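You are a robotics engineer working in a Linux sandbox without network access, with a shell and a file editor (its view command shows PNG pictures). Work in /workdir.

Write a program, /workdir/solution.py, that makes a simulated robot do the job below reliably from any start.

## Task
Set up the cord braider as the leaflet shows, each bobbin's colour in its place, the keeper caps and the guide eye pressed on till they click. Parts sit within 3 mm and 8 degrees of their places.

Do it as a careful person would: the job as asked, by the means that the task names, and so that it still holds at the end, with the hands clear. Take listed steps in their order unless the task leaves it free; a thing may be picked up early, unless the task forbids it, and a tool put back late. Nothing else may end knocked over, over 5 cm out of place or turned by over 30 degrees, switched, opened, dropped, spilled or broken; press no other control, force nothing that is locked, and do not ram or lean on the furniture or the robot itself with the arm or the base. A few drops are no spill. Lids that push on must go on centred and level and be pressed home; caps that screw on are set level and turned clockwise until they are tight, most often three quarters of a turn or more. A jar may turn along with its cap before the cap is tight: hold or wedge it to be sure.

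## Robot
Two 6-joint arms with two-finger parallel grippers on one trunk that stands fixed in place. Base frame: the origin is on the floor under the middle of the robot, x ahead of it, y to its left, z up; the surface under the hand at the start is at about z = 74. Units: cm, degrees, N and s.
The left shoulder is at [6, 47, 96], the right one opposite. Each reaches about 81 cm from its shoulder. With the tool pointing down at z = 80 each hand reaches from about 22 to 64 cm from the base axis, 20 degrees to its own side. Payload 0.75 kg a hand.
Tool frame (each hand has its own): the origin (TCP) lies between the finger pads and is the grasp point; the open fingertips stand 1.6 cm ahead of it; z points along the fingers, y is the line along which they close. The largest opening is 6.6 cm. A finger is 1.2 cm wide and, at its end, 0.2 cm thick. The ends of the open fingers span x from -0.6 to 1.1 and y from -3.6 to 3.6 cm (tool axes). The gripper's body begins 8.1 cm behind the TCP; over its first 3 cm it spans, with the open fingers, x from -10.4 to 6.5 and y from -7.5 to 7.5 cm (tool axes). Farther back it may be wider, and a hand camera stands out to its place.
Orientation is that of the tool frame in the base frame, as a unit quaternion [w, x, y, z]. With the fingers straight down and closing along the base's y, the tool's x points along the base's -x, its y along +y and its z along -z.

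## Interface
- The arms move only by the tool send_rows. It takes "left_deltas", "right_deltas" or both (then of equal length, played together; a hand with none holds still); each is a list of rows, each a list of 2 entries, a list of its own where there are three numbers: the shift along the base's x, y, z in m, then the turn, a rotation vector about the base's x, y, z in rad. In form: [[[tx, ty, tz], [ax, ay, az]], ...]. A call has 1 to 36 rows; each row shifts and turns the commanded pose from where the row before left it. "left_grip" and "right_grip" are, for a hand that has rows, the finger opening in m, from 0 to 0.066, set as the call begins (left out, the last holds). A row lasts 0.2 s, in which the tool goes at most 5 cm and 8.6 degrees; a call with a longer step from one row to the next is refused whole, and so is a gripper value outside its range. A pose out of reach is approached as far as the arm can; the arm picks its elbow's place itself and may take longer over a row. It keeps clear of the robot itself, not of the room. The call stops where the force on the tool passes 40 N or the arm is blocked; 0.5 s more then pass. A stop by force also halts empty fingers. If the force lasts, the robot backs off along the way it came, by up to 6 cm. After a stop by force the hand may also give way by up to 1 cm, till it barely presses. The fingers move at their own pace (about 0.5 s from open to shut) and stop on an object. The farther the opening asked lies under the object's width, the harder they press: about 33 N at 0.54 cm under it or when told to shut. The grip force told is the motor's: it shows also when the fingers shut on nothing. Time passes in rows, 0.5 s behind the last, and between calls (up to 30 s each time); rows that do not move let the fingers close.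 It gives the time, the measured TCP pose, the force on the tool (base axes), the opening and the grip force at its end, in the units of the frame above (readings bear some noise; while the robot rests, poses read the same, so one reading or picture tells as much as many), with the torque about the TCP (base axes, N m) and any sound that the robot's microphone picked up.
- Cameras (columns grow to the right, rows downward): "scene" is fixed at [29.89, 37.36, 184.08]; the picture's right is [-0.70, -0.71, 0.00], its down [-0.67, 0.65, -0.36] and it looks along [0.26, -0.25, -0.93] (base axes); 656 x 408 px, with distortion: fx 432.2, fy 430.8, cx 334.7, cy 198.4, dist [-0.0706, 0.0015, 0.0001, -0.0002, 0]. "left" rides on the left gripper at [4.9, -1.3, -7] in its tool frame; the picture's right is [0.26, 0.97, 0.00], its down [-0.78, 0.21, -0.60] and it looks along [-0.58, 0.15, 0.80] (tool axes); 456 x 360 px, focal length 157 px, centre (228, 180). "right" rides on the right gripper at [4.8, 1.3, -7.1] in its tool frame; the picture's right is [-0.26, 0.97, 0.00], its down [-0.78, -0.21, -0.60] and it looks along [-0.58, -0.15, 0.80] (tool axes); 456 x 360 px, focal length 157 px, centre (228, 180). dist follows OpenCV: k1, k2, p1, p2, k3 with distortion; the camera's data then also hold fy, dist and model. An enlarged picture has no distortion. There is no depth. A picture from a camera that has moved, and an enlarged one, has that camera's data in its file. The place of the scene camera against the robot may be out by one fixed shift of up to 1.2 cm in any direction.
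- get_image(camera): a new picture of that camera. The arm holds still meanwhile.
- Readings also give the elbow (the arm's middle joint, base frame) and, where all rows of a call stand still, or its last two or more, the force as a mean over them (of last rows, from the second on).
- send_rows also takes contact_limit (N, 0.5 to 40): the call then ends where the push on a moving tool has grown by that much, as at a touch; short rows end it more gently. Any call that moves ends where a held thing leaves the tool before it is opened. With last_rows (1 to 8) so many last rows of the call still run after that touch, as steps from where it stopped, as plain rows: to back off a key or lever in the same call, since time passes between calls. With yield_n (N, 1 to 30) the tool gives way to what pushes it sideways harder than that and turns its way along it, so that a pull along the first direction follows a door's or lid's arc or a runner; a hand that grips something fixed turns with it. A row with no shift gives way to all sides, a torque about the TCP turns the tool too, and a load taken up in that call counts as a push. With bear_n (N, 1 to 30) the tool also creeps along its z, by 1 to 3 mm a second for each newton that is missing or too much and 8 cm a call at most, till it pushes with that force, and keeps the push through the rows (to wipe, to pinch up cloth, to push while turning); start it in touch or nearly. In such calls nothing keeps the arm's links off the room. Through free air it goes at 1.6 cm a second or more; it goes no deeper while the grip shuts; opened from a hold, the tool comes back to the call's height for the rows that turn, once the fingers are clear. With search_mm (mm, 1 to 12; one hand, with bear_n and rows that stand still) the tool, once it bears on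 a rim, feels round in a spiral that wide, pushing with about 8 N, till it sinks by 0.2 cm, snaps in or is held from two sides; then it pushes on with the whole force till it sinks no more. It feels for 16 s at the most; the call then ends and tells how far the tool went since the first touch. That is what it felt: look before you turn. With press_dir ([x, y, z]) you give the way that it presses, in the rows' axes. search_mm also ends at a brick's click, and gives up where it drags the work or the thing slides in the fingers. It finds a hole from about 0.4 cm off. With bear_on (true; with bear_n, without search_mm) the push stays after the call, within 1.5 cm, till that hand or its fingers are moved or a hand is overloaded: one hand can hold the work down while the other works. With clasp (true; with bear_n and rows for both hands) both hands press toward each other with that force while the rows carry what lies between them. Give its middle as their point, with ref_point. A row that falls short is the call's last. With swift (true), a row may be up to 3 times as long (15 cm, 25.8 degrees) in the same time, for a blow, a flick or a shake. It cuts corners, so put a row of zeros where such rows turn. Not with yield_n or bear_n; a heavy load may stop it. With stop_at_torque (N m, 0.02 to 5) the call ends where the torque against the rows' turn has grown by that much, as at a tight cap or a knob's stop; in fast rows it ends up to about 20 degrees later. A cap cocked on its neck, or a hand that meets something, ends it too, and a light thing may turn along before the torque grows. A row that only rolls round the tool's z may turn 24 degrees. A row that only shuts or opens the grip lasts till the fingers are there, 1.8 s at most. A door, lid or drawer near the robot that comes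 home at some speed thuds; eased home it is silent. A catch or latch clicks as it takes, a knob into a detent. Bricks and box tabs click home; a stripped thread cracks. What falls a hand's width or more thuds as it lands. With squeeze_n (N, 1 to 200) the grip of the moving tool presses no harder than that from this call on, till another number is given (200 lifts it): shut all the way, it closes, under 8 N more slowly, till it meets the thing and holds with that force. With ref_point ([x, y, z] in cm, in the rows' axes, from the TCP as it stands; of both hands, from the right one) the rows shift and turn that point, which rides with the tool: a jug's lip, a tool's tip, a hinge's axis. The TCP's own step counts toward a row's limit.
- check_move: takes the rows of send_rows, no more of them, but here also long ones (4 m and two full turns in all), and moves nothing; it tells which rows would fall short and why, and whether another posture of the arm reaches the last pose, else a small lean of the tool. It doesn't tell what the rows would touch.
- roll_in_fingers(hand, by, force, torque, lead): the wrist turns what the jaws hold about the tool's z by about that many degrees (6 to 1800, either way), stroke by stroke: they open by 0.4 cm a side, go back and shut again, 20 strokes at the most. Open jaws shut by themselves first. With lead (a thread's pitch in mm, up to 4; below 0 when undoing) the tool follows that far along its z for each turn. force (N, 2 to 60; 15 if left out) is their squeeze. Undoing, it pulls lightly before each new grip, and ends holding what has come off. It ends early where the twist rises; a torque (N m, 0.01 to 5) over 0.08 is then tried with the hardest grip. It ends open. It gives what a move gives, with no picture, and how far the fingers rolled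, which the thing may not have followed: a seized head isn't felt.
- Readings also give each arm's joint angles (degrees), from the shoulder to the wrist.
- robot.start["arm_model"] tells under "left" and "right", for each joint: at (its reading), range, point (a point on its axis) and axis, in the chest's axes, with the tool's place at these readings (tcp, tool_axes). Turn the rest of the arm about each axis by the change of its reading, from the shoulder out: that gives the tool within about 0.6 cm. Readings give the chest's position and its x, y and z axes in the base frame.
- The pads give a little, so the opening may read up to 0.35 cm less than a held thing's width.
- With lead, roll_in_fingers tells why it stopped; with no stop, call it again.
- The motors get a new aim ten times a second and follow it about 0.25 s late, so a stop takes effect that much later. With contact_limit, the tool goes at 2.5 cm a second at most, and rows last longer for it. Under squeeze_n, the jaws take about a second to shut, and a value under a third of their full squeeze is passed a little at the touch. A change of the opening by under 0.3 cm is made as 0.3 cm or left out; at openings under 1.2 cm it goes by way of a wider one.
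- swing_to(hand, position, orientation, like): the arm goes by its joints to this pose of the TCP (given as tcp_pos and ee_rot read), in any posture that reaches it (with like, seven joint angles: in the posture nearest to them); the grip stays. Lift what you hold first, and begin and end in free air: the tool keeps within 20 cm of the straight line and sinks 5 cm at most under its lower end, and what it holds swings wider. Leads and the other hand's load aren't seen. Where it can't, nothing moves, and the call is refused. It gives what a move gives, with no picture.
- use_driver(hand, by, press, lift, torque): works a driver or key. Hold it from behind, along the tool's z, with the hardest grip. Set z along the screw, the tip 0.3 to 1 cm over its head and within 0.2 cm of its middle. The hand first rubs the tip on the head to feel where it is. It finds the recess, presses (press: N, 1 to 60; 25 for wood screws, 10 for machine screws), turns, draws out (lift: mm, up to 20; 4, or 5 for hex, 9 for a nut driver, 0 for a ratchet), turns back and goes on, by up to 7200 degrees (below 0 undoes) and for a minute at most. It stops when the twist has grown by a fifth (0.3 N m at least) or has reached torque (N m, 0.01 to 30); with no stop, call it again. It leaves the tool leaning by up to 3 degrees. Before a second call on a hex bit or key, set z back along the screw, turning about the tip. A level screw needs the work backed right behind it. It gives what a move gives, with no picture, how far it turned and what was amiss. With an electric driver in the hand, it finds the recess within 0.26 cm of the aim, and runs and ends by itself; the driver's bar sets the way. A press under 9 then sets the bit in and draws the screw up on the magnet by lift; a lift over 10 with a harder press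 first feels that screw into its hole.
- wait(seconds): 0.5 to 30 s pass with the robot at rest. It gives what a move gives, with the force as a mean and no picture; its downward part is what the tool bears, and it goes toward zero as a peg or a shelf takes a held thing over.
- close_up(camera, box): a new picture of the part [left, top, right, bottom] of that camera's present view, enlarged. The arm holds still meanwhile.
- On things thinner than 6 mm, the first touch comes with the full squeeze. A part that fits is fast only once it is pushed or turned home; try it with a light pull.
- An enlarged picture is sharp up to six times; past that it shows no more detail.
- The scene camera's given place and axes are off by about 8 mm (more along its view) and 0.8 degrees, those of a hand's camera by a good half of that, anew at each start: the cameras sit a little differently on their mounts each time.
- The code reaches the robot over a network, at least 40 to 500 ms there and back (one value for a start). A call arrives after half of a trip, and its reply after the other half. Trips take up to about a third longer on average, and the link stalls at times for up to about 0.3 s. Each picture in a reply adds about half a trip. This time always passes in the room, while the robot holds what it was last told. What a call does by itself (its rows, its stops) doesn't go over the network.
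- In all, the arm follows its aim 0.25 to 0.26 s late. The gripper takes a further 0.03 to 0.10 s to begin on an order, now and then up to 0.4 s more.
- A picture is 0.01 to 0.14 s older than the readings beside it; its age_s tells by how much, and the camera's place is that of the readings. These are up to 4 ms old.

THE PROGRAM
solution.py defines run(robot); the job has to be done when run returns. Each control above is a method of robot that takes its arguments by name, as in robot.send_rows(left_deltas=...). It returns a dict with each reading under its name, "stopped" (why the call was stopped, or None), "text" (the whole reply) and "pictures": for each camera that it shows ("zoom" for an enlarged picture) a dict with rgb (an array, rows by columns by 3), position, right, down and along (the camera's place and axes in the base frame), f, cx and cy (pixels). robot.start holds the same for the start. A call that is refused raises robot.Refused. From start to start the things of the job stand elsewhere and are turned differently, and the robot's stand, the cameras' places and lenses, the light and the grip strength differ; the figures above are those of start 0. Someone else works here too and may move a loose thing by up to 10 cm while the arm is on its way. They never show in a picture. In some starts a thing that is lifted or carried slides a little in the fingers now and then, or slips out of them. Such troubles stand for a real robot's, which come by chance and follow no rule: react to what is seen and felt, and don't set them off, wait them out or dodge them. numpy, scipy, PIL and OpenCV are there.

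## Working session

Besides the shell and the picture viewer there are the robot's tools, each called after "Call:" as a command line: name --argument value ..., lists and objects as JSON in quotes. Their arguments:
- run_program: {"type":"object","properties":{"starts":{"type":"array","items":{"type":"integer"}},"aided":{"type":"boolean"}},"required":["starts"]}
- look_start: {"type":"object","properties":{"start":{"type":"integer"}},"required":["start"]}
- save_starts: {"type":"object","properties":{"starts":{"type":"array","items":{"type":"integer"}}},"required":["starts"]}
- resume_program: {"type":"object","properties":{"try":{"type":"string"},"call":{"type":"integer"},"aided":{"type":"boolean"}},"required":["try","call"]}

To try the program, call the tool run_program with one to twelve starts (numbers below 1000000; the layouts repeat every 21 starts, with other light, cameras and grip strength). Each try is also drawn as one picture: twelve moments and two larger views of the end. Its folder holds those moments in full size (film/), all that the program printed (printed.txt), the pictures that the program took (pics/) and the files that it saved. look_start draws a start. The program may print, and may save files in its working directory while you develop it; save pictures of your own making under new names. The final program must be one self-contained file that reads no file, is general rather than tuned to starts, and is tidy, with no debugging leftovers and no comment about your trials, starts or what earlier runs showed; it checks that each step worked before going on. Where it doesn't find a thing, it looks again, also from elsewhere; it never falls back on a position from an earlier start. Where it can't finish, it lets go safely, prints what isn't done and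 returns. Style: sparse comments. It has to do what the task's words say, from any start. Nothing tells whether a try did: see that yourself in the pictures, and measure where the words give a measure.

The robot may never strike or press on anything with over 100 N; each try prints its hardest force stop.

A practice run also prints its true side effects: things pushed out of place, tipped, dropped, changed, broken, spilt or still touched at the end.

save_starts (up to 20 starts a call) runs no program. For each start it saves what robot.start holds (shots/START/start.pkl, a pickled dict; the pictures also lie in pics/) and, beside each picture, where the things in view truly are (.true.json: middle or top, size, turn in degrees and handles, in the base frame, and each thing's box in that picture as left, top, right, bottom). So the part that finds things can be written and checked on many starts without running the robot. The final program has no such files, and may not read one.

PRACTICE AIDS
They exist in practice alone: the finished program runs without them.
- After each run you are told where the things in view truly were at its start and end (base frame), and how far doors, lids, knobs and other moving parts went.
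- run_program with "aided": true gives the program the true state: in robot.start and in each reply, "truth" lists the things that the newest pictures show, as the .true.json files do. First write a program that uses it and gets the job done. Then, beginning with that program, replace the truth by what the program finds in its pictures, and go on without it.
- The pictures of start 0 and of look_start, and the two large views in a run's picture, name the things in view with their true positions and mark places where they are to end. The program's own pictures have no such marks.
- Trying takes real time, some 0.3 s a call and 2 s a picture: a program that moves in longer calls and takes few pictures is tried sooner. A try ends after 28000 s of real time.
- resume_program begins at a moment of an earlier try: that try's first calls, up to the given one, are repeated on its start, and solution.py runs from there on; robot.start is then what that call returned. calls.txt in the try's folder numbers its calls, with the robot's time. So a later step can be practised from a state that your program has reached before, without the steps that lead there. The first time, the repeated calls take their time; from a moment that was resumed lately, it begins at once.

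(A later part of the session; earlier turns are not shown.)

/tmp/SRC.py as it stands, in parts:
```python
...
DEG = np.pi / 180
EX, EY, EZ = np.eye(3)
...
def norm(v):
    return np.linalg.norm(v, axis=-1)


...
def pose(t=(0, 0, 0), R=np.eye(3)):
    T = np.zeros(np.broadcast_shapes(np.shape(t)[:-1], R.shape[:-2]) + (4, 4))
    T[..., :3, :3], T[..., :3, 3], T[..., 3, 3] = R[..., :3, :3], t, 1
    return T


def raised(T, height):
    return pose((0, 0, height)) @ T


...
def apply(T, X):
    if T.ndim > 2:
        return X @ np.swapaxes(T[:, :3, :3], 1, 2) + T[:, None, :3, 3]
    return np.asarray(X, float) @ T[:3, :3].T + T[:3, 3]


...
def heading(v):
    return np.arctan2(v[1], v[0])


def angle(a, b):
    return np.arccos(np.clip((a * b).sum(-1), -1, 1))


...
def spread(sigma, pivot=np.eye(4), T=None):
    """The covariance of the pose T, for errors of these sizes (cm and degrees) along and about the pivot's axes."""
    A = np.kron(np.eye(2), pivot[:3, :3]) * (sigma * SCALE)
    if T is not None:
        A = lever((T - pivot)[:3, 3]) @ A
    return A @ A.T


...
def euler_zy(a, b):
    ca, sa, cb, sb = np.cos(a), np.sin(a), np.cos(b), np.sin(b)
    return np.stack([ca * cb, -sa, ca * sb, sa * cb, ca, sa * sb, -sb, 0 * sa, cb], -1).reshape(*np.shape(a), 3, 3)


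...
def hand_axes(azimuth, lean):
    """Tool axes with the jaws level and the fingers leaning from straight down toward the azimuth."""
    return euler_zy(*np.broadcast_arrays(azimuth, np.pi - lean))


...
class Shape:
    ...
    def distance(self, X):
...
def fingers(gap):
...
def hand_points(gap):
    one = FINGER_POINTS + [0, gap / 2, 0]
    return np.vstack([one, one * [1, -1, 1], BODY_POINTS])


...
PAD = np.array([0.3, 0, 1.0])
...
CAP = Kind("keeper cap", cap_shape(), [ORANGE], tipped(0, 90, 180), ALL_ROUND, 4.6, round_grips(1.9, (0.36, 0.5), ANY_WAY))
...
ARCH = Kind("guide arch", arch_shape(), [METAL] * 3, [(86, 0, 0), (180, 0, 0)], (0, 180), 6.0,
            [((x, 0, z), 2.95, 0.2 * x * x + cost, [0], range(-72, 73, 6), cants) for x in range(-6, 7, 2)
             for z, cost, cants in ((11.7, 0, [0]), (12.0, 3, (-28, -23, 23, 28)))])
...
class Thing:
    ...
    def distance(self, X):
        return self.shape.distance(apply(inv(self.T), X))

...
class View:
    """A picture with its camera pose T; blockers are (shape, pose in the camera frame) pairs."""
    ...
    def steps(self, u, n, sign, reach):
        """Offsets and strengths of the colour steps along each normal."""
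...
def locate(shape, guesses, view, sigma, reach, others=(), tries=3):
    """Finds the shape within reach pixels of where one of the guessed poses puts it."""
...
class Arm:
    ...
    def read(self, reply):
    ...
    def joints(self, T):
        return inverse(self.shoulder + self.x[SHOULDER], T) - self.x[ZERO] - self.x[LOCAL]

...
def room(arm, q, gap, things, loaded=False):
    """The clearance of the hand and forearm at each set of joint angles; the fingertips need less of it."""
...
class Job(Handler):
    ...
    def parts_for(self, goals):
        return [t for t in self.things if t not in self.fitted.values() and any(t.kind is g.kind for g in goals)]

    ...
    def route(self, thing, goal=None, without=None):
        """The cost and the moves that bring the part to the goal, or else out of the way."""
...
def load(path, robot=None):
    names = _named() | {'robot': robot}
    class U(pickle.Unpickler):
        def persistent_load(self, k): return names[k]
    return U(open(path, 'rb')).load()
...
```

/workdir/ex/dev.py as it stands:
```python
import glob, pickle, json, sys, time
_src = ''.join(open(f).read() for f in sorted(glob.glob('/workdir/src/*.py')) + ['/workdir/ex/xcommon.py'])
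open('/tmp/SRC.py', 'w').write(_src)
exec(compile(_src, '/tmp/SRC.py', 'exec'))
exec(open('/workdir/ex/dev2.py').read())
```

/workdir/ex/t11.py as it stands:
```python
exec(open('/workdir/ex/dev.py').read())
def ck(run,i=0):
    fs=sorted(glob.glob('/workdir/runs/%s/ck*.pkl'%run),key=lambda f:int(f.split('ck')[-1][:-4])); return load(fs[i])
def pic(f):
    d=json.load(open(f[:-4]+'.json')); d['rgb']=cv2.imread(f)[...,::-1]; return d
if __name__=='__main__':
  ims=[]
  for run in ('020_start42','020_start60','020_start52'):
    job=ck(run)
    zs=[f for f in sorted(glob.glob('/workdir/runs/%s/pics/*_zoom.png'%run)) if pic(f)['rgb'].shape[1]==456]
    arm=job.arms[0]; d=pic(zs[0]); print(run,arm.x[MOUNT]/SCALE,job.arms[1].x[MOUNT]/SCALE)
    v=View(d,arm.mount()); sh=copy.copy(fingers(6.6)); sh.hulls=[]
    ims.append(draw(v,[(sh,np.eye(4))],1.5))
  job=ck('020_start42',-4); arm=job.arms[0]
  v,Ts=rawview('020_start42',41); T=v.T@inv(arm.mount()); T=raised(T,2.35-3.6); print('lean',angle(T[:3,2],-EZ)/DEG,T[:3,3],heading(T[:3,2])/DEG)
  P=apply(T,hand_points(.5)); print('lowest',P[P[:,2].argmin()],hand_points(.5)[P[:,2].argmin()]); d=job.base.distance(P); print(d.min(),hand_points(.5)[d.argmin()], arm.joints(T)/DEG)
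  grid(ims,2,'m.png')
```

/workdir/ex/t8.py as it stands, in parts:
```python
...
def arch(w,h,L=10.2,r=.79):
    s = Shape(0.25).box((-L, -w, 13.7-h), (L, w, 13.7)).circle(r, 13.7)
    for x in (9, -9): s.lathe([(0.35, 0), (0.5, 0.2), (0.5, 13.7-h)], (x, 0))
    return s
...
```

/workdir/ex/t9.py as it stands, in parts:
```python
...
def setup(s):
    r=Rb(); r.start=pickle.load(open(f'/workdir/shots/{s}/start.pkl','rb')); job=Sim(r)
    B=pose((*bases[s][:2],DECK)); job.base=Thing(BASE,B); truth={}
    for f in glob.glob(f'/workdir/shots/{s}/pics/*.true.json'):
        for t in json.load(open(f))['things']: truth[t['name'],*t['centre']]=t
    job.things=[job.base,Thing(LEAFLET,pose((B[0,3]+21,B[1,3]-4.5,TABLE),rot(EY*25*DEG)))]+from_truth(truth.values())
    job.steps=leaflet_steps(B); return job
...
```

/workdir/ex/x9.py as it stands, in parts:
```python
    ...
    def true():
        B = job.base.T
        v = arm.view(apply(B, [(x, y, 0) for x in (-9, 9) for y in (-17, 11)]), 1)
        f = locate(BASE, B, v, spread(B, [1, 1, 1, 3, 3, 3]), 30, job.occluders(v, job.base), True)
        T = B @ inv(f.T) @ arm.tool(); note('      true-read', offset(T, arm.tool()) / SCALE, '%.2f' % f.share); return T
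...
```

```bash
cd /workdir; grep -B6 -A7 "TROUBLE" runs/020_start60/notes.txt | grep -v "^    go\|creep" | cut -c1-175
```

```text
 sight #40 0.94 348 own 0.78 [ 0.02 -0.02 -0.01 -0.07 -0.02  0.08]
 at grasp [-0.13  0.02 -0.04  0.03  0.2   0.18]
 gap 3.67 3.8
 held #41 0.93 349 [ 0.08 -0.    0.01  0.41  0.1  -0.02] gap 3.67
  TEXT ['heard: thud', 'stopped in row 8 (right hand): the held thing left the tool; the commanded pose is now the measured one'] F [0.0, 0.3, -0.1] [-0.9, -0.4, 0.1] call 237
TROUBLE the red bobbin slipped out of the fingers t 586.4
LOOK 3 missing ['red bobbin'] tipped [] t 591.4
LOOK 4 missing ['red bobbin'] tipped [] t 606.5
LOOK 5 missing ['red bobbin'] tipped [] t 620.9
LOOK 6 missing ['red bobbin'] tipped [] t 638.8
LOOK 7 missing [] tipped [] t 655.8
CK 274
cost 5.4
--
 base 0.94 340 [ 0.    0.03  0.05 -0.11 -0.38  0.05]
 sight #98 0.68 239 own 1.00 [-0.02 -0.08  0.09 -1.3  -0.01  0.04]
CK 547
cost 10.5
right crank [ 54.71 -45.1   75.96] -> [ 48.26 -24.87  77.95] lean 29 t 1218.9
 sight #99 0.50 328 own 0.29 [-1.01 -1.9   0.58 -2.02 -2.83  1.42]
TROUBLE the crank is not where it was t 1228.5
LOOK 8 missing [] tipped [] t 1234.2
CK 561
cost 11.1
right crank [ 56.07 -42.48  75.8 ] -> [ 48.26 -24.87  77.95] lean 32 t 1234.2
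 sight #100 0.87 347 own 0.90 [-0.21 -0.09  0.09 -1.38  1.11  0.54]
 sight #101 0.86 327 own 0.88 [ 0.02  0.03 -0.06  0.04  0.41 -0.21]
```

```bash
cd /workdir; cat > ex/t12.py <<'E'
exec(open('/workdir/ex/t11.py').read().split("if __name__")[0])
n=[int(l.split()[1]) for l in open('/workdir/runs/020_start52/notes.txt') if l.startswith('CK')]
job=load('/workdir/runs/020_start52/ck560.pkl'); goal=job.steps[3][0]; arch=job.parts_for([goal])[0]
c,t,moves=job.route(arch,goal); arm,k,g,p=moves[0]; print(c,len(moves),apply(ARCH.grasps[g],PAD))
for T in (arch.T@ARCH.turns[k]@ARCH.grasps[g],*(goal.T@ARCH.turns@ARCH.grasps[g])):
    q=arm.joints(T[None]); print(q/DEG,arm.joints(raised(T,5.5))/DEG, room(arm,np.nan_to_num(q),6,job.things+[goal]))
E
python ex/t12.py; python ex/t7.py
cat > ex/t13.py <<'E'
exec(open('/workdir/ex/t11.py').read().split("if __name__")[0])
for run in ('017_start15','020_start42','020_start60','020_start52','020_start54','020_start70'):
    job=ck(run); zs=[pic(f) for f in sorted(glob.glob('/workdir/runs/%s/pics/*_zoom.png'%run))[:24]]; zs=[d for d in zs if d['rgb'].shape[1]==456]
    for arm,d in zip(job.arms,(zs[0],zs[4])):
        out=[]
        for clip,tries in ((0,3),(0,8),(25,3),(35,3),(35,8)):
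            v=View(d,arm.given_mount); sh=copy.copy(fingers(6.6)); sh.hulls=[]; T=np.eye(4)
            v.tone=np.maximum(v.tone,np.percentile(v.tone,clip))
            fit=locate(sh,[pose(x*v.T[:3,2]) for x in np.arange(-7,8)*.15],v,spread([.4]*3+[.3]*3),35,tries=tries)
            out.append('%.2f%s'%(fit.share,fit.T[:3,3]))
        print(run[-2:],*out)
E
python ex/t13.py
```

```text
14.969666201925756 1 [ 2.    0.   12.61]
[[ -20.52   42.05   70.15  -44.38   47.88 -102.42]] [ -20.52   38.13   66.28  -40.39   53.68 -108.98] [2.5]
[[-59.18    nan    nan    nan    nan    nan]] [-59.18    nan    nan    nan    nan    nan] [3.]
[[ -42.43   52.04   43.6   -35.73   56.17 -120.88]] [ -42.43   51.7    33.74  -32.73   64.65 -127.3 ] [2.5]
[('carrier', array([64.2, 16.6])), ('gold bobbin', array([ 67.9, -38.6])), ('carrier', array([68.6, 25.4])), ('guide arch', array([58.5, 31.8])), ('arch holder', array([58.5, 31.8])), ('crank', array([ 55.5, -32.9])), ('crank holder', array([ 55.5, -32.9])), ('keeper cap', array([61.6,  2. ])), ('keeper cap', array([ 65. , -10.9]))]
left 4.6 clear -0.52 lean 44 az -56 [ -35.   67.   46.  -32.   29. -136.] None [-2.65  3.29 -5.32] high True
left 4.6 clear -0.53 lean 44 az -46 [ -37.   65.   50.  -17.   22. -158.] None [-2.65  3.29 -5.32] high True
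left 4.6 clear -0.63 lean 48 az -56 [-34.  67.  49. -42.  24.  54.] None [ 1.9  -2.93 -4.33] high True
left 3.2 clear -0.52 lean 44 az -56 [ -35.   67.   46.  -32.   29. -136.] None [-2.65  2.59 -5.32] high True
left 3.2 clear -0.53 lean 44 az -46 [ -37.   65.   50.  -17.   22. -158.] None [-2.65  2.59 -5.32] high True
left 3.2 clear -0.63 lean 48 az -56 [-34.  67.  49. -42.  24.  54.] None [ 1.9  -2.23 -4.33] high True
15 1.00[-0.13  0.24  0.  ] 1.00[-0.13  0.24  0.  ] 0.99[-0.13  0.25  0.04] 0.98[-0.14  0.25  0.06] 0.99[-0.14  0.25  0.05]
15 0.99[-0.45 -0.02 -0.12] 0.99[-0.45 -0.02 -0.12] 0.97[-0.46 -0.02 -0.09] 0.94[-0.46 -0.03 -0.07] 0.94[-0.46 -0.03 -0.07]
42 0.91[-0.64  0.05  0.53] 1.00[-0.87  0.37  1.23] 0.99[-0.88  0.38  1.27] 0.94[-0.89  0.38  1.33] 0.95[-0.89  0.38  1.33]
42 1.00[ 0.58  0.09 -0.26] 1.00[ 0.58  0.09 -0.26] 0.90[ 0.58  0.09 -0.21] 0.80[ 0.57  0.08 -0.19] 0.80[ 0.57  0.08 -0.19]
60 0.91[-0.13 -0.35  0.94] 0.91[-0.13 -0.35  0.94] 0.64[-0.25 -0.2   1.33] 0.60[-0.25 -0.21  1.34] 0.88[-0.39 -0.03  1.78]
60 0.97[ 0.59 -0.25 -0.35] 0.97[ 0.59 -0.25 -0.35] 0.79[ 0.57 -0.25 -0.27] 0.57[ 0.57 -0.25 -0.24] 0.58[ 0.57 -0.25 -0.22]
52 1.00[0.09 0.21 0.41] 1.00[0.09 0.21 0.41] 0.99[0.08 0.21 0.46] 0.92[0.07 0.21 0.5 ] 0.93[0.07 0.21 0.5 ]
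52 0.99[ 0.   -0.07 -0.38] 0.99[ 0.   -0.07 -0.38] 0.83[-0.03 -0.05 -0.35] 0.74[-0.03 -0.05 -0.33] 0.74[-0.03 -0.05 -0.32]
54 1.00[-0.32 -0.19  1.15] 1.00[-0.32 -0.19  1.15] 0.99[-0.33 -0.19  1.19] 0.99[-0.34 -0.19  1.23] 0.99[-0.34 -0.19  1.23]
54 0.99[-0.42 -0.06  0.03] 0.99[-0.42 -0.06  0.03] 0.96[-0.43 -0.06  0.07] 0.93[-0.43 -0.06  0.09] 0.93[-0.43 -0.06  0.09]
70 0.96[0.29 0.15 0.84] 0.96[0.29 0.15 0.84] 0.92[0.28 0.16 0.9 ] 0.89[0.26 0.15 0.97] 0.89[0.26 0.15 0.97]
70 0.97[-0.57 -0.51  0.28] 0.97[-0.57 -0.51  0.28] 0.94[-0.58 -0.51  0.32] 0.88[-0.59 -0.52  0.36] 0.89[-0.59 -0.52  0.36]
```

```bash
cd /workdir; cat > ex/t14.py <<'E'
__name__='x'
exec(open('/workdir/ex/t9.py').read())
job=setup(3); print(job.link.start['arm_model']['left']['range'], job.base.T[:3,3])
cap=min([t for t in job.things if t.kind is CAP],key=lambda t:norm(t.T[:2,3]-[62,2])); arm=job.arms[0]; rng=np.random.default_rng(0)
N=60000
for maxlift,maxcant,z0,gap in ((68.5,14,.5,3.2),(70,14,.5,3.2),(70,14,.7,3.2),(70,0,.7,3.2),(70,60,1.0,0),(70,14,1.5,0)):
    az=rng.uniform(-90,-10,N)*DEG; lean=rng.uniform(25,65,N)*DEG; roll=rng.uniform(-np.pi,np.pi,N)
    R=hand_axes(az,lean)@euler_zy(roll,0*roll); ok=np.abs(R[:,2,1])<=np.sin((maxcant+.5)*DEG); R=R[ok]
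    tips=np.array([(x,y,1.6) for x in (.8,-.12) for y in (-.95*(gap>0),.95*(gap>0))]); low=((tips-PAD)@R[:,2].T).min(0)
    T=pose(cap.T[:3,3]+np.outer(z0-low,EZ),R)@pose(-PAD); q=arm.joints(T); ok=(q[:,1]<maxlift*DEG)&(q[:,2]>26*DEG); T,q=T[ok][:3000],q[ok][:3000]
    P=hand_points(gap); c=np.array([job.base.distance(apply(t,P)).min() for t in T]); i=c.argmax()
    print(maxlift,maxcant,z0,gap,'clear %.2f lean %.0f az %.0f cant %.0f'%(c[i],angle(T[i,:3,2],-EZ)/DEG,heading(T[i,:3,2])/DEG,np.arcsin(T[i,2,1])/DEG),(q[i]/DEG).round(),P[job.base.distance(apply(T[i],P)).argmin()])
E
python ex/t14.py; grep -h "keeper cap" shots/3/pics/*scene*.true.json | head -0; python - <<'E'
import json,glob
for t in json.load(open(glob.glob('/workdir/shots/3/pics/*scene*.true.json')[0]))['things']:
    if t['centre'][0]>55: print(t['name'],t['centre'])
E
```

```text
[[-175.0, 175.0], [-104.0, 70.0], [0.0, 0.0], [2.0, 178.0], [-175.0, 175.0], [-105.0, 126.0], [-175.0, 175.0]] [49.7  1.7 78.6]
68.5 14 0.5 3.2 clear -0.71 lean 42 az -56 cant 1 [ -35.   68.   43.  -28.   32. -142.] [-0.45  3.59 -2.67]
70 14 0.5 3.2 clear -0.65 lean 41 az -22 cant -3 [-43.  69.  41.  25.  34. 147.] [ -9.13   2.3  -10.82]
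70 14 0.7 3.2 clear -0.44 lean 38 az -40 cant -14 [-39.  69.  37.  -2.  36. -21.] [ 5.6  2.2 -6.6]
70 0 0.7 3.2 clear -0.72 lean 43 az -51 cant -0 [ -36.   66.   47.  -23.   26. -148.] [-0.45  3.59 -2.67]
70 60 1.0 0 clear -0.24 lean 37 az -40 cant -1 [-39.  70.  36.  -1.  37.  -0.] [ 1.85 -2.5  -3.4 ]
70 14 1.5 0 clear 0.29 lean 37 az -35 cant -9 [-40.  70.  35.   4.  38. -22.] [ 5.6  2.2 -6.6]
bobbin carrier [64.2, 16.6, 78.7]
gold cord bobbin [67.9, -38.6, 76.6]
bobbin carrier [68.6, 25.4, 78.7]
guide arch [58.5, 31.8, 81.4]
hand crank [55.2, -35.2, 78.5]
keeper cap [61.6, 2.0, 74.7]
keeper cap [65.0, -10.9, 74.7]
crank holder [55.3, -34.1, 75.8]
```

View /workdir/shots/3/pics/000_scene.png

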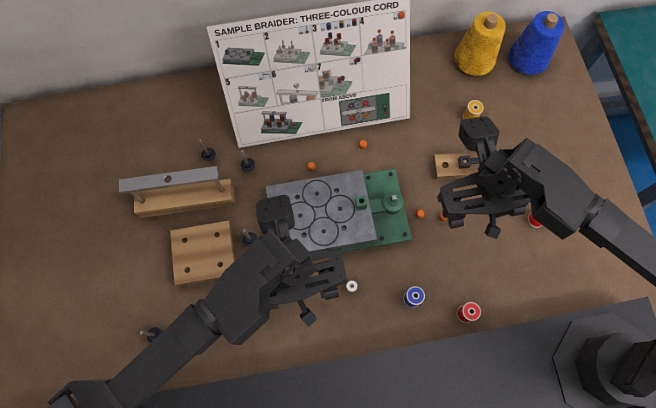

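```bash
cd /workdir && wc -l src/*.py && cat build.sh && cat src/a_geom.py src/b_kin.py
```

```text
  100 src/a_geom.py
   43 src/b_kin.py
  110 src/b_shape.py
  209 src/c_parts.py
  183 src/d_view.py
  220 src/f_arm.py
  158 src/g_find.py
  112 src/h_plan.py
  232 src/i_cell.py
  172 src/j_skill.py
  221 src/k_job.py
 1760 total
#!/bin/bash
# build.sh: debug build; build.sh final: without the lines marked #D and the hooks
cd /workdir
if [ "$1" = final ]; then cat src/*.py | grep -v '  #D$' > solution.py; else cat src/*.py ex/xcommon.py "$@" > solution.py; fi
python -m pyflakes solution.py 2>/dev/null; python -c "compile(open('solution.py').read(),'s','exec')"
"""Sets up the cord braider. Lengths are in cm and angles in radians unless named otherwise."""
import copy
import functools
import itertools
import re

import cv2
import numpy as np
from scipy.optimize import linear_sum_assignment
from scipy.sparse.csgraph import dijkstra
from scipy.spatial import ConvexHull
from scipy.spatial.transform import Rotation

DEG = np.pi / 180
EX, EY, EZ = np.eye(3)
SCALE = np.r_[1, 1, 1, DEG, DEG, DEG]


# ---------------------------------------------------------------- geometry

def rot(v):
    return cv2.Rodrigues(np.asarray(v, float))[0]


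def rotvec(R):
    return Rotation.from_matrix(R[:3, :3]).as_rotvec()


def norm(v):
    return np.linalg.norm(v, axis=-1)


def unit(v):
    return v / np.maximum(norm(v), 1e-9)[..., None]


def pose(t=(0, 0, 0), R=np.eye(3)):
    T = np.zeros(np.broadcast_shapes(np.shape(t)[:-1], R.shape[:-2]) + (4, 4))
    T[..., :3, :3], T[..., :3, 3], T[..., 3, 3] = R[..., :3, :3], t, 1
    return T


def raised(T, height):
    return pose((0, 0, height)) @ T


def turn(v):
    return pose(R=rot(v))


def inv(T):
    return np.linalg.inv(T)


def apply(T, X):
    if T.ndim > 2:
        return X @ np.swapaxes(T[:, :3, :3], 1, 2) + T[:, None, :3, 3]
    return np.asarray(X, float) @ T[:3, :3].T + T[:3, 3]


def nudged(T, d):
    """T shifted by d[:3] and turned about its own origin by d[3:], both in world axes."""
    return pose(T[:3, 3] + d[:3], rot(d[3:]) @ T[:3, :3])


def offset(T, T0):
    return np.r_[T[:3, 3] - T0[:3, 3], rotvec(T[:3, :3] @ T0[:3, :3].T)]


def swing(a, b):
    """The least rotation that takes direction a to direction b."""
    c = np.cross(a, b)
    if norm(c) < 1e-9:
        c = 1e-8 * np.cross(a, EX if abs(a[0]) < 0.9 else EY)
    return rot(unit(c) * np.arctan2(norm(c), np.dot(a, b)))


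def heading(v):
    return np.arctan2(v[1], v[0])


def angle(a, b):
    return np.arccos(np.clip((a * b).sum(-1), -1, 1))


def lever(r):
    """Takes a small motion about one point to the same motion about a point r away."""
    A = np.eye(6)
    A[:3, 3:] = np.cross(np.eye(3), r).T
    return A


def spread(sigma, pivot=np.eye(4), T=None):
    """The covariance of the pose T, for errors of these sizes (cm and degrees) along and about the pivot's axes."""
    A = np.kron(np.eye(2), pivot[:3, :3]) * (sigma * SCALE)
    if T is not None:
        A = lever((T - pivot)[:3, 3]) @ A
    return A @ A.T


# ---------------------------------------------------------------- arm kinematics

UPPER, CRANK_ANGLE, FORE, HAND = np.hypot(5.955, 30), np.arctan2(5.955, 30), 30.0, 19.98


def euler_zy(a, b):
    ca, sa, cb, sb = np.cos(a), np.sin(a), np.cos(b), np.sin(b)
    return np.stack([ca * cb, -sa, ca * sb, sa * cb, ca, sa * sb, -sb, 0 * sa, cb], -1).reshape(*np.shape(a), 3, 3)


def elbow(shoulder, q):
    return shoulder + euler_zy(q[..., 0], q[..., 1]) @ [5.955, 0, 30]


def forward(shoulder, q):
    a, b, c, d, e, f = np.moveaxis(q, -1, 0)
    fore = euler_zy(a, b + c)
    R = fore @ euler_zy(d, e) @ euler_zy(f, 0 * f)
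    return pose(elbow(shoulder, q) + FORE * fore[..., 2] + HAND * R[..., 2], R)


def jacobian(q):
    T = forward(np.zeros(3), q + np.vstack([np.zeros(6), 1e-5 * np.eye(6)]))
    return np.array([offset(moved, T[0]) for moved in T[1:]]).T / 1e-5


def inverse(shoulder, T):
    """Joint angles, with the wrist bent downward, for a stack of tool poses; NaN where out of reach."""
    d = T[..., :3, 3] - HAND * T[..., :3, 2] - shoulder
    c = ((d * d).sum(-1) - UPPER ** 2 - FORE ** 2) / (2 * UPPER * FORE)
    bend = np.arccos(np.where(np.abs(c) < 1, c, np.nan))
    waist = np.arctan2(d[..., 1], d[..., 0])
    lift = np.arctan2(norm(d[..., :2]), d[..., 2]) - np.arctan2(FORE * np.sin(bend), UPPER + FORE * np.cos(bend))
    W = np.swapaxes(euler_zy(waist, lift + bend), -1, -2) @ T[..., :3, :3]
    return np.stack([waist, lift - CRANK_ANGLE, bend + CRANK_ANGLE, np.arctan2(W[..., 1, 2], W[..., 0, 2]),
                     np.arccos(np.clip(W[..., 2, 2], -1, 1)), np.arctan2(W[..., 2, 1], -W[..., 2, 0])], -1)


def hand_axes(azimuth, lean):
    """Tool axes with the jaws level and the fingers leaning from straight down toward the azimuth."""
    return euler_zy(*np.broadcast_arrays(azimuth, np.pi - lean))
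```

```bash
cd /workdir && cat src/b_shape.py src/c_parts.py
```

```text
# ---------------------------------------------------------------- shapes

def box_corners(lo, hi):
    return np.array(list(itertools.product(*zip(lo, hi))), float)


def skin_points(corners, spacing):
    """Points on the surface of the convex hull of the corners, about spacing apart."""
    corners = np.asarray(corners, float)
    points = [corners]
    for face in corners[ConvexHull(corners).simplices]:
        n = int(np.ceil(norm(face - face[[1, 2, 0]]).max() / spacing * 2))
        points.append(np.array([(i, j, n - i - j) for i in range(n + 1) for j in range(n + 1 - i)]) @ face / n)
    points = np.vstack(points)
    return points[np.sort(np.unique(np.floor(points / spacing), axis=0, return_index=True)[1])]


class Shape:
    """A rigid thing: convex solids, and the edges by which a camera knows it."""

    def __init__(self, spacing=0.2):
        self.spacing = spacing
        self.hulls, self.corners, self.cones, self.bodies = [], [], [], []
        self.fixed = np.zeros((0, 7))

    def line(self, a, b, sign=0):
        self.fixed = np.vstack([self.fixed, self._samples(a, b, sign)])
        return self

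    def _samples(self, a, b, sign=0):
        a, b = np.asarray(a, float), np.asarray(b, float)
        n = max(1, int(norm(b - a) / self.spacing))
        s = (np.arange(n)[:, None] + 0.5) / n
        return np.c_[a + s * (b - a), np.tile(np.r_[unit(b - a), sign], (n, 1))]

    def loop(self, points):
        for a, b in zip(points, np.roll(points, -1, axis=0)):
            self.line(a, b)
        return self

    def circle(self, r, z, at=(0, 0), sign=0):
        n = max(10, int(2 * np.pi * r / self.spacing))
        a = np.arange(n) * 2 * np.pi / n
        c, s, o = np.cos(a), np.sin(a), np.ones(n)
        self.fixed = np.vstack([self.fixed, np.c_[at[0] + r * c, at[1] + r * s, z * o, -s, c, 0 * o, sign * o]])
        return self

    def solid(self, points):
        points = np.asarray(points, float)
        self.hulls.append(np.unique(ConvexHull(points).equations.round(5), axis=0))
        self.corners.append(points)
        return self

    def box(self, lo, hi, edges=True):
        points = box_corners(lo, hi)
        if edges:
            for a, b in itertools.combinations(points, 2):
                if np.count_nonzero(a != b) == 1:
                    self.line(a, b)
        self.bodies.append((points.mean(0), np.ptp(points, axis=0) / 2, False))
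        return self.solid(points)

    def lathe(self, profile, at=(0, 0), edges=True):
        """A convex turned piece; profile lists (radius, z) from the bottom up."""
        if edges:
            for r, z in profile:
                self.circle(r, z, at)
            self.cones += [(at, *p, *q) for p, q in zip(profile, profile[1:])]
        r, z = np.array(profile, float).T
        self.bodies.append((np.r_[at, (z[0] + z[-1]) / 2], np.r_[r.max(), r.max(), np.ptp(z) / 2], True))
        a = np.arange(20) * np.pi / 10
        return self.solid([(at[0] + r * np.cos(b), at[1] + r * np.sin(b), z) for r, z in profile for b in a])

    def bounds(self):
        points = np.vstack(self.corners)
        return box_corners(points.min(0), points.max(0))

    def hides(self, eye, X, skin=0.02):
        """Which of the points X lie behind this shape, shrunk by skin, as seen from eye."""
        hidden = np.zeros(len(X), bool)
        for planes in self.hulls:
            start = X @ planes[:, :3].T + planes[:, 3] + skin
            slope = (eye - X) @ planes[:, :3].T
            s = -start / np.where(np.abs(slope) < 1e-9, 1e-9, slope)
            enter = np.where(slope < 0, s, 0).max(1, initial=0)
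            hidden |= enter < np.where(slope >= 0, s, 1).min(1, initial=1)
        return hidden

    def edges(self, eye):
        """Rows of point, tangent and contrast sign for the edges that show from eye."""
        rows = [self.fixed]
        for at, r0, z0, r1, z1 in self.cones:
            d = eye[:2] - at
            c = (r0 + (r1 - r0) * (eye[2] - z0) / (z1 - z0)) / max(norm(d), 1e-6)
            if abs(c) < 1:
                for a in heading(d) + np.array([1, -1]) * np.arccos(c):
                    u = np.array([np.cos(a), np.sin(a)])
                    rows.append(self._samples(np.r_[at + r0 * u, z0], np.r_[at + r1 * u, z1]))
        rows = np.vstack(rows)
        return rows[~self.hides(eye, rows[:, :3])]

    def distance(self, X):
        best = np.full(X.shape[:-1], np.inf)
        for centre, half, round_ in self.bodies:
            d = np.abs(X - centre)
            d = np.stack([norm(d[..., :2]), d[..., 2]], -1) - half[1:] if round_ else d - half
            best = np.minimum(best, norm(np.maximum(d, 0)) + np.minimum(d.max(-1), 0))
        return best


# ---------------------------------------------------------------- the kit and the hand

TABLE, DECK = 74.0, 78.6
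HOLES = np.array([(4.4, 4.4), (4.4, -4.4), (-4.4, 4.4), (-4.4, -4.4)])
EYE_SEAT, OPEN = (0, 0, 12.9), 6.6


def base_shape():
    s = Shape(0.3).box((-8.2, -11, -1.8), (8.2, 11, 0))
    for at in ((4.4, 0), (-4.4, 0), (0, 4.4), (0, -4.4)):
        s.circle(2.97, 0, at, -1).circle(3.32, 0, at, 1).circle(0.435, 0.02, at, 1)
    for at in HOLES:
        s.circle(0.51, 0, at)
    for y in (9, -9):
        s.box((-1.09, y - 1.09, 0), (1.09, y + 1.09, 3.13)).circle(0.5, 3.13, (0, y))
    s.box((-0.49, -16.89, -0.5), (0.49, -15.91, 1.55))
    s.box((-8.8, -19.2, -4.6), (8.8, 11.2, -3.6), False).box((-7.6, -10.4, -3.4), (7.6, 10.4, -1.8), False)
    s.lathe([(2.3, -3.4), (2.3, -1.0)], (0, -16.4), False).lathe([(1.1, -1.0), (1.1, -0.5)], (0, -16.4), False)
    return s.box((-1.5, -15, -3.4), (1.5, -10, -2.0), False)


def carrier_shape():
    s = Shape(0.12).lathe([(0.3, 0), (0.45, 0.2), (0.45, 1.6)]).lathe([(1.7, 1.6), (1.7, 1.9)])
    return s.lathe([(1.0, 1.9), (1.0, 3.2)]).lathe([(0.4, 3.2), (0.4, 9.2), (0.28, 9.5)])


def bobbin_shape():
    s = Shape(0.15).lathe([(1.9, 0), (1.9, 0.3)]).lathe([(1.76, 0.3), (1.76, 4.9)], edges=False)
    s.cones.append(((0, 0), 1.76, 0.3, 1.76, 4.9))
    s.lathe([(1.9, 4.9), (1.9, 5.2)])
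    for r, z in itertools.product((1.67, 0.76), (0, 5.2)):
        s.circle(r, z)
    return s


def arch_shape():
    s = Shape(0.25).box((-10.2, -1.4, 12.5), (10.2, 1.4, 13.7)).circle(0.79, 13.7)
    for x in (9, -9):
        s.lathe([(0.35, 0), (0.5, 0.2), (0.5, 12.5)], (x, 0))
    return s


def crank_shape():
    s = Shape(0.12).box((-1.2, -1.2, 0), (1.2, 1.2, 2.0)).box((1.2, -0.65, 1.3), (5.6, 0.65, 2.0))
    s.loop([(0.55, 0.55, 2), (0.55, -0.55, 2), (-0.55, -0.55, 2), (-0.55, 0.55, 2)])
    knob = [(0.55, 2.0), (0.96, 2.93), (0.93, 4.8), (0.78, 5.0)]
    s.cones += [((4.85, 0), *p, *q) for p, q in zip(knob, knob[1:])]
    return s.lathe(knob, (4.85, 0), False).circle(0.85, 4.95, (4.85, 0))


def cap_shape():
    return Shape(0.08).lathe([(0.95, 0), (0.95, 1.17), (0.71, 1.49)]).circle(0.47, 0)


def eye_shape():
    s = Shape(0.08).lathe([(0.55, 0), (0.66, 0.2), (0.66, 0.8)]).lathe([(1.18, 0.8), (1.18, 1.68), (1.12, 1.8)])
    return s.circle(0.485, 1.8)


BASE = base_shape()
STAND = Shape().box((-20, -70, TABLE), (17.6, 70, 83.4), False)
LEAFLET = Shape().box((-0.3, -21.5, 0), (0.5, 21.5, 30), False)
ARCH_BLOCK = (-11.2, -2.5, -0.6), (11.2, 2.5, 3.4)
CRANK_BLOCK = (-6.45, -2.8, -2), (9.05, 2.8, 0)

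# Finger points are (x, distance outward from the pad, z) in the tool's axes.
FINGER_TIP = np.array([(0.8, 0, 1.6), (-0.12, 0, 1.6), (0.8, 0.29, 1.6), (-0.12, 0.29, 1.6), (-2.8, 0.78, -5.7),
                       (-2.7, 3.0, -5.7), (1.85, 2.5, -3.4), (1.8, 0.55, -3.6), (2.1, 0.8, -5.8)])
FINGER_ROOT = np.array([(1.8, 0.6, -3.6), (1.85, 2.5, -3.4), (2.2, 3.3, -4.1), (1.9, 4.6, -5.1), (2.2, 0.8, -5.8),
                        (2.1, 4.8, -5.9), (-2.8, 0.8, -5.7), (-2.8, 4.2, -5.7), (-2.8, 0.8, -8.2), (2.2, 0.8, -8.2),
                        (2.1, 4.2, -8.2), (-2.8, 4.2, -8.2)])
HAND_BLOCKS = [((-2.8, -7.3, -11.6), (1.6, 7.3, -8.1)), ((-10.4, -2.3, -14.5), (-2.8, 2.3, -9.6)),
               ((-3.6, -3.6, -23), (3.2, 3.6, -11.6))]
HAND_CAMERA = [(x, y, z) for x, z in ((1.6, -8.1), (4.3, -7.5), (5.6, -6.6), (6.6, -7.9), (5.3, -9), (1.6, -9.5))
               for y in (-2.2, 2.2)]


@functools.cache
def fingers(gap):
    s = Shape(0.1)
    for side in (1, -1):
        def place(p):
            return (np.asarray(p, float) + [0, gap / 2, 0]) * [1, side, 1]
        s.solid(place(FINGER_TIP)).solid(place(FINGER_ROOT))
        s.line(place((0.8, 0, 1.6)), place((-0.12, 0, 1.6))).line(place((-0.18, 0.02, 1.43)), place((-2.2, 0.6, -4)))
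        s.line(place((0.85, 0.39, 1.37)), place((1.75, 2.29, -3)))
    return s


def hand_shape():
    s = Shape().box((-2.8, -7.5, -8.1), (2.2, 7.5, -3), False).box((-2, -5.5, -3), (1.8, 5.5, 1.6), False)
    for lo, hi in HAND_BLOCKS + [(np.min(HAND_CAMERA, 0), np.max(HAND_CAMERA, 0))]:
        s.box(lo, hi, False)
    return s


HAND_SHAPE, FOREARM = hand_shape(), Shape().lathe([(4.5, -3), (4.5, 33)], edges=False)
FINGER_POINTS = np.vstack([FINGER_TIP[:4], skin_points(FINGER_TIP, 0.9), skin_points(FINGER_ROOT, 1.5)])
BODY_POINTS = np.vstack([skin_points(HAND_CAMERA, 1.0)] + [skin_points(box_corners(*b), spacing)
                                                           for b, spacing in zip(HAND_BLOCKS, (1.6, 1.6, 3.0))])


def hand_points(gap):
    one = FINGER_POINTS + [0, gap / 2, 0]
    return np.vstack([one, one * [1, -1, 1], BODY_POINTS])


# Tints: red over green, green over blue, and brightness, as logarithms relative to the table top.
BROWN, WOOD, RED, BLUE, GOLD, ORANGE, GREEN, WHITE, GREY, DARK = 1 << np.arange(10)
METAL = WHITE | GREY | DARK
TINTS = np.array([(BROWN, 0.02, 0, 0), (BROWN, 0.04, 0.02, -0.6), (WOOD, 0.04, 0.13, 0.25), (WOOD, 0.07, 0.17, -0.3),
                  (RED, 0.55, -0.16, 0), (RED, 1.3, -0.15, -0.3), (BLUE, -0.3, -0.75, 0.1), (BLUE, -0.5, -1, 0),
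                  (GOLD, 0.07, 0.55, 0.4), (GOLD, 0.11, 1, -0.1), (ORANGE, 0.43, 0.5, 0.2), (ORANGE, 0.52, 0.9, -0.1),
                  (GREEN, -0.6, 0, -0.2), (WHITE, -0.17, -0.2, 0.8), (GREY, -0.17, -0.21, 0.2), (DARK, -0.18, -0.24, -0.65)])
PAD = np.array([0.3, 0, 1.0])
ALL_ROUND, SIDEWAYS, ANY_WAY = range(0, 360, 10), range(-100, 101, 4), range(-180, 180, 4)


class Kind:
    """A kind of thing: the tints of its solids, how it can lie, the turns that leave it alike, and its grips.

    A grip is (lowest point of the fingertips, width, cost, azimuths, leans, cants of the jaws), in degrees.
    """

    def __init__(self, name, shape, paints, rests=((0, 0, 0),), turns=(0,), opening=OPEN, grips=()):
        self.name, self.shape, self.opening = name, shape, opening
        self.turns, self.turned = np.array([turn(a * DEG * EZ) for a in turns]), len(turns) > 2
        self.points = np.vstack([skin_points(c, 1.0) for c in shape.corners])
        self.size = norm(np.ptp(self.points, axis=0))
        self.rests = [turn(np.multiply(r, DEG)) for r in rests]
        self.rests = [raised(T, -apply(T, self.points)[:, 2].min()) for T in self.rests]
        areas = [ConvexHull(c).area for c in shape.corners]
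        spots = [0.15 * c.mean(0) + 0.85 * skin_points(c, np.sqrt(area / 30)) for c, area in zip(shape.corners, areas)]
        counts = [len(s) for s in spots]
        self.spots, self.paints = np.vstack(spots), np.repeat(paints, counts)
        self.weights = np.repeat(np.divide(areas, counts), counts) / sum(areas)
        self.loose = bool(grips)
        if grips:
            rows = [(*point, width, cost + (angles[2] / 14) ** 2, *np.radians(angles))
                    for point, width, cost, *ranges in grips for angles in itertools.product(*ranges)]
            x, y, z, self.width, self.cost, azimuth, lean, cant = np.array(rows).T
            axes = Rotation.from_rotvec(np.outer(cant, EX)).as_matrix() @ hand_axes(azimuth, lean)
            z = z + 0.6 * np.maximum(np.cos(lean), 0) + 0.7 * np.abs(np.sin(lean))
            self.grasps = pose(np.c_[x, y, z], axes) @ pose(-PAD)


def tipped(*angles):
    return [(0, a, 0) for a in angles]


def round_grips(width, heights, leans):
    """A plain grip for a turned part, and higher or canted ones for tight spots."""
    steep = [a for a in leans if 24 < abs(a) < 64]
    return [((0, 0, heights[0]), width, 0, [0], leans, [0]), ((0, 0, heights[1]), width, 4, [0], steep, (-14, 0, 14))]


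CARRIER = Kind("carrier", carrier_shape(), [METAL, DARK, DARK, METAL], tipped(0, 49, 100), ALL_ROUND, 5.4,
               [((0, 0, z), 0.8, cost, [0], SIDEWAYS, [0]) for z, cost in ((3.7, 0), (5.6, 3), (7.4, 7))])
BOBBINS = {name: Kind(name + " bobbin", bobbin_shape(), [tint | WHITE, tint, tint | WHITE], tipped(0, 90), ALL_ROUND, OPEN,
                      round_grips(3.8, (2.4, 3.3), SIDEWAYS)) for name, tint in (("blue", BLUE), ("red", RED), ("gold", GOLD))}
CAP = Kind("keeper cap", cap_shape(), [ORANGE], tipped(0, 90, 180), ALL_ROUND, 4.6, round_grips(1.9, (0.36, 0.5), ANY_WAY))
EYE = Kind("guide eye", eye_shape(), [WHITE | GREY] * 2, tipped(0, 90, 180), ALL_ROUND, 5.0,
           round_grips(2.36, (1.0, 1.1), ANY_WAY))
# The arch's bar is taken flat by its sides, or else across its diagonal, where the squeeze does not twist it.
ARCH = Kind("guide arch", arch_shape(), [METAL] * 3, [(86, 0, 0), (180, 0, 0)], (0, 180), 6.0,
            [((x, 0, z), 2.95, 0.2 * x * x + cost, [0], range(-72, 73, 6), cants) for x in range(-6, 7, 2)
             for z, cost, cants in ((11.7, 0, [0]), (12.0, 3, (-28, -23, 23, 28)))])
CRANK = Kind("crank", crank_shape(), [DARK | GREY, DARK | GREY, RED], [(0, 16, 0), (90, 0, 0), (-90, 0, 0)], (0,), 5.2,
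             [((0, 0, 0.4), 2.45, 0, (0, 180), SIDEWAYS, [0]), ((4.85, 0, 2.7), 1.9, 3, ALL_ROUND, SIDEWAYS, [0])])
ARCH_HOLDER = Kind("arch holder", Shape().box(*ARCH_BLOCK), [WOOD])
CRANK_HOLDER = Kind("crank holder", Shape().box(*CRANK_BLOCK), [WOOD])
CARRIER_HOLDER = Kind("carrier holder", Shape().box((-6.6, -6.2, 0), (6.6, 6.2, 2.2)), [WOOD])
# What to look for, in this order: the kind, the tint to start from, and what it consists of (kind, how deep it sits).
SOUGHT = [(Kind("arch in its holder", arch_shape().box(*ARCH_BLOCK), [METAL] * 3 + [WOOD]), WOOD, {ARCH: 3.4, ARCH_HOLDER: 0}),
          (Kind("crank on its holder", crank_shape().box(*CRANK_BLOCK), [DARK | GREY, DARK | GREY, RED, WOOD]), WOOD,
           {CRANK: 1.6, CRANK_HOLDER: 0})]
SOUGHT += [(kind, tint, {kind: 0}) for kind, tint in (
    (CARRIER_HOLDER, WOOD), (ARCH_HOLDER, WOOD), (CRANK_HOLDER, WOOD), (BOBBINS["blue"], BLUE), (BOBBINS["gold"], GOLD),
    (BOBBINS["red"], RED), (CAP, ORANGE), (CRANK, RED), (ARCH, GREY | WHITE), (CARRIER, DARK), (EYE, WHITE))]
COUNTS = {kind: 1 for kind, _, _ in SOUGHT[2:]} | {CARRIER: 4, CAP: 4, BOBBINS["red"]: 2}


class Thing:
    """Something on the table. sunk is how far it has to rise to come free."""

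    def __init__(self, shape, T, kind=None, sunk=0.0):
        self.shape, self.T, self.kind, self.sunk = shape, T, kind, sunk
        self.loose = kind is not None and kind.loose

    def box(self):
        return apply(self.T, self.shape.bounds())

    def distance(self, X):
        return self.shape.distance(apply(inv(self.T), X))

    def spots(self):
        return apply(self.T, self.kind.spots)

    def upright(self):
        return self.T[2, 2] > 0.95

    def snaps(self):
        return self.kind in (CAP, EYE) and self.sunk > 0


def part(kind, T, sunk=0.0):
    return Thing(kind.shape, T, kind, sunk)
```

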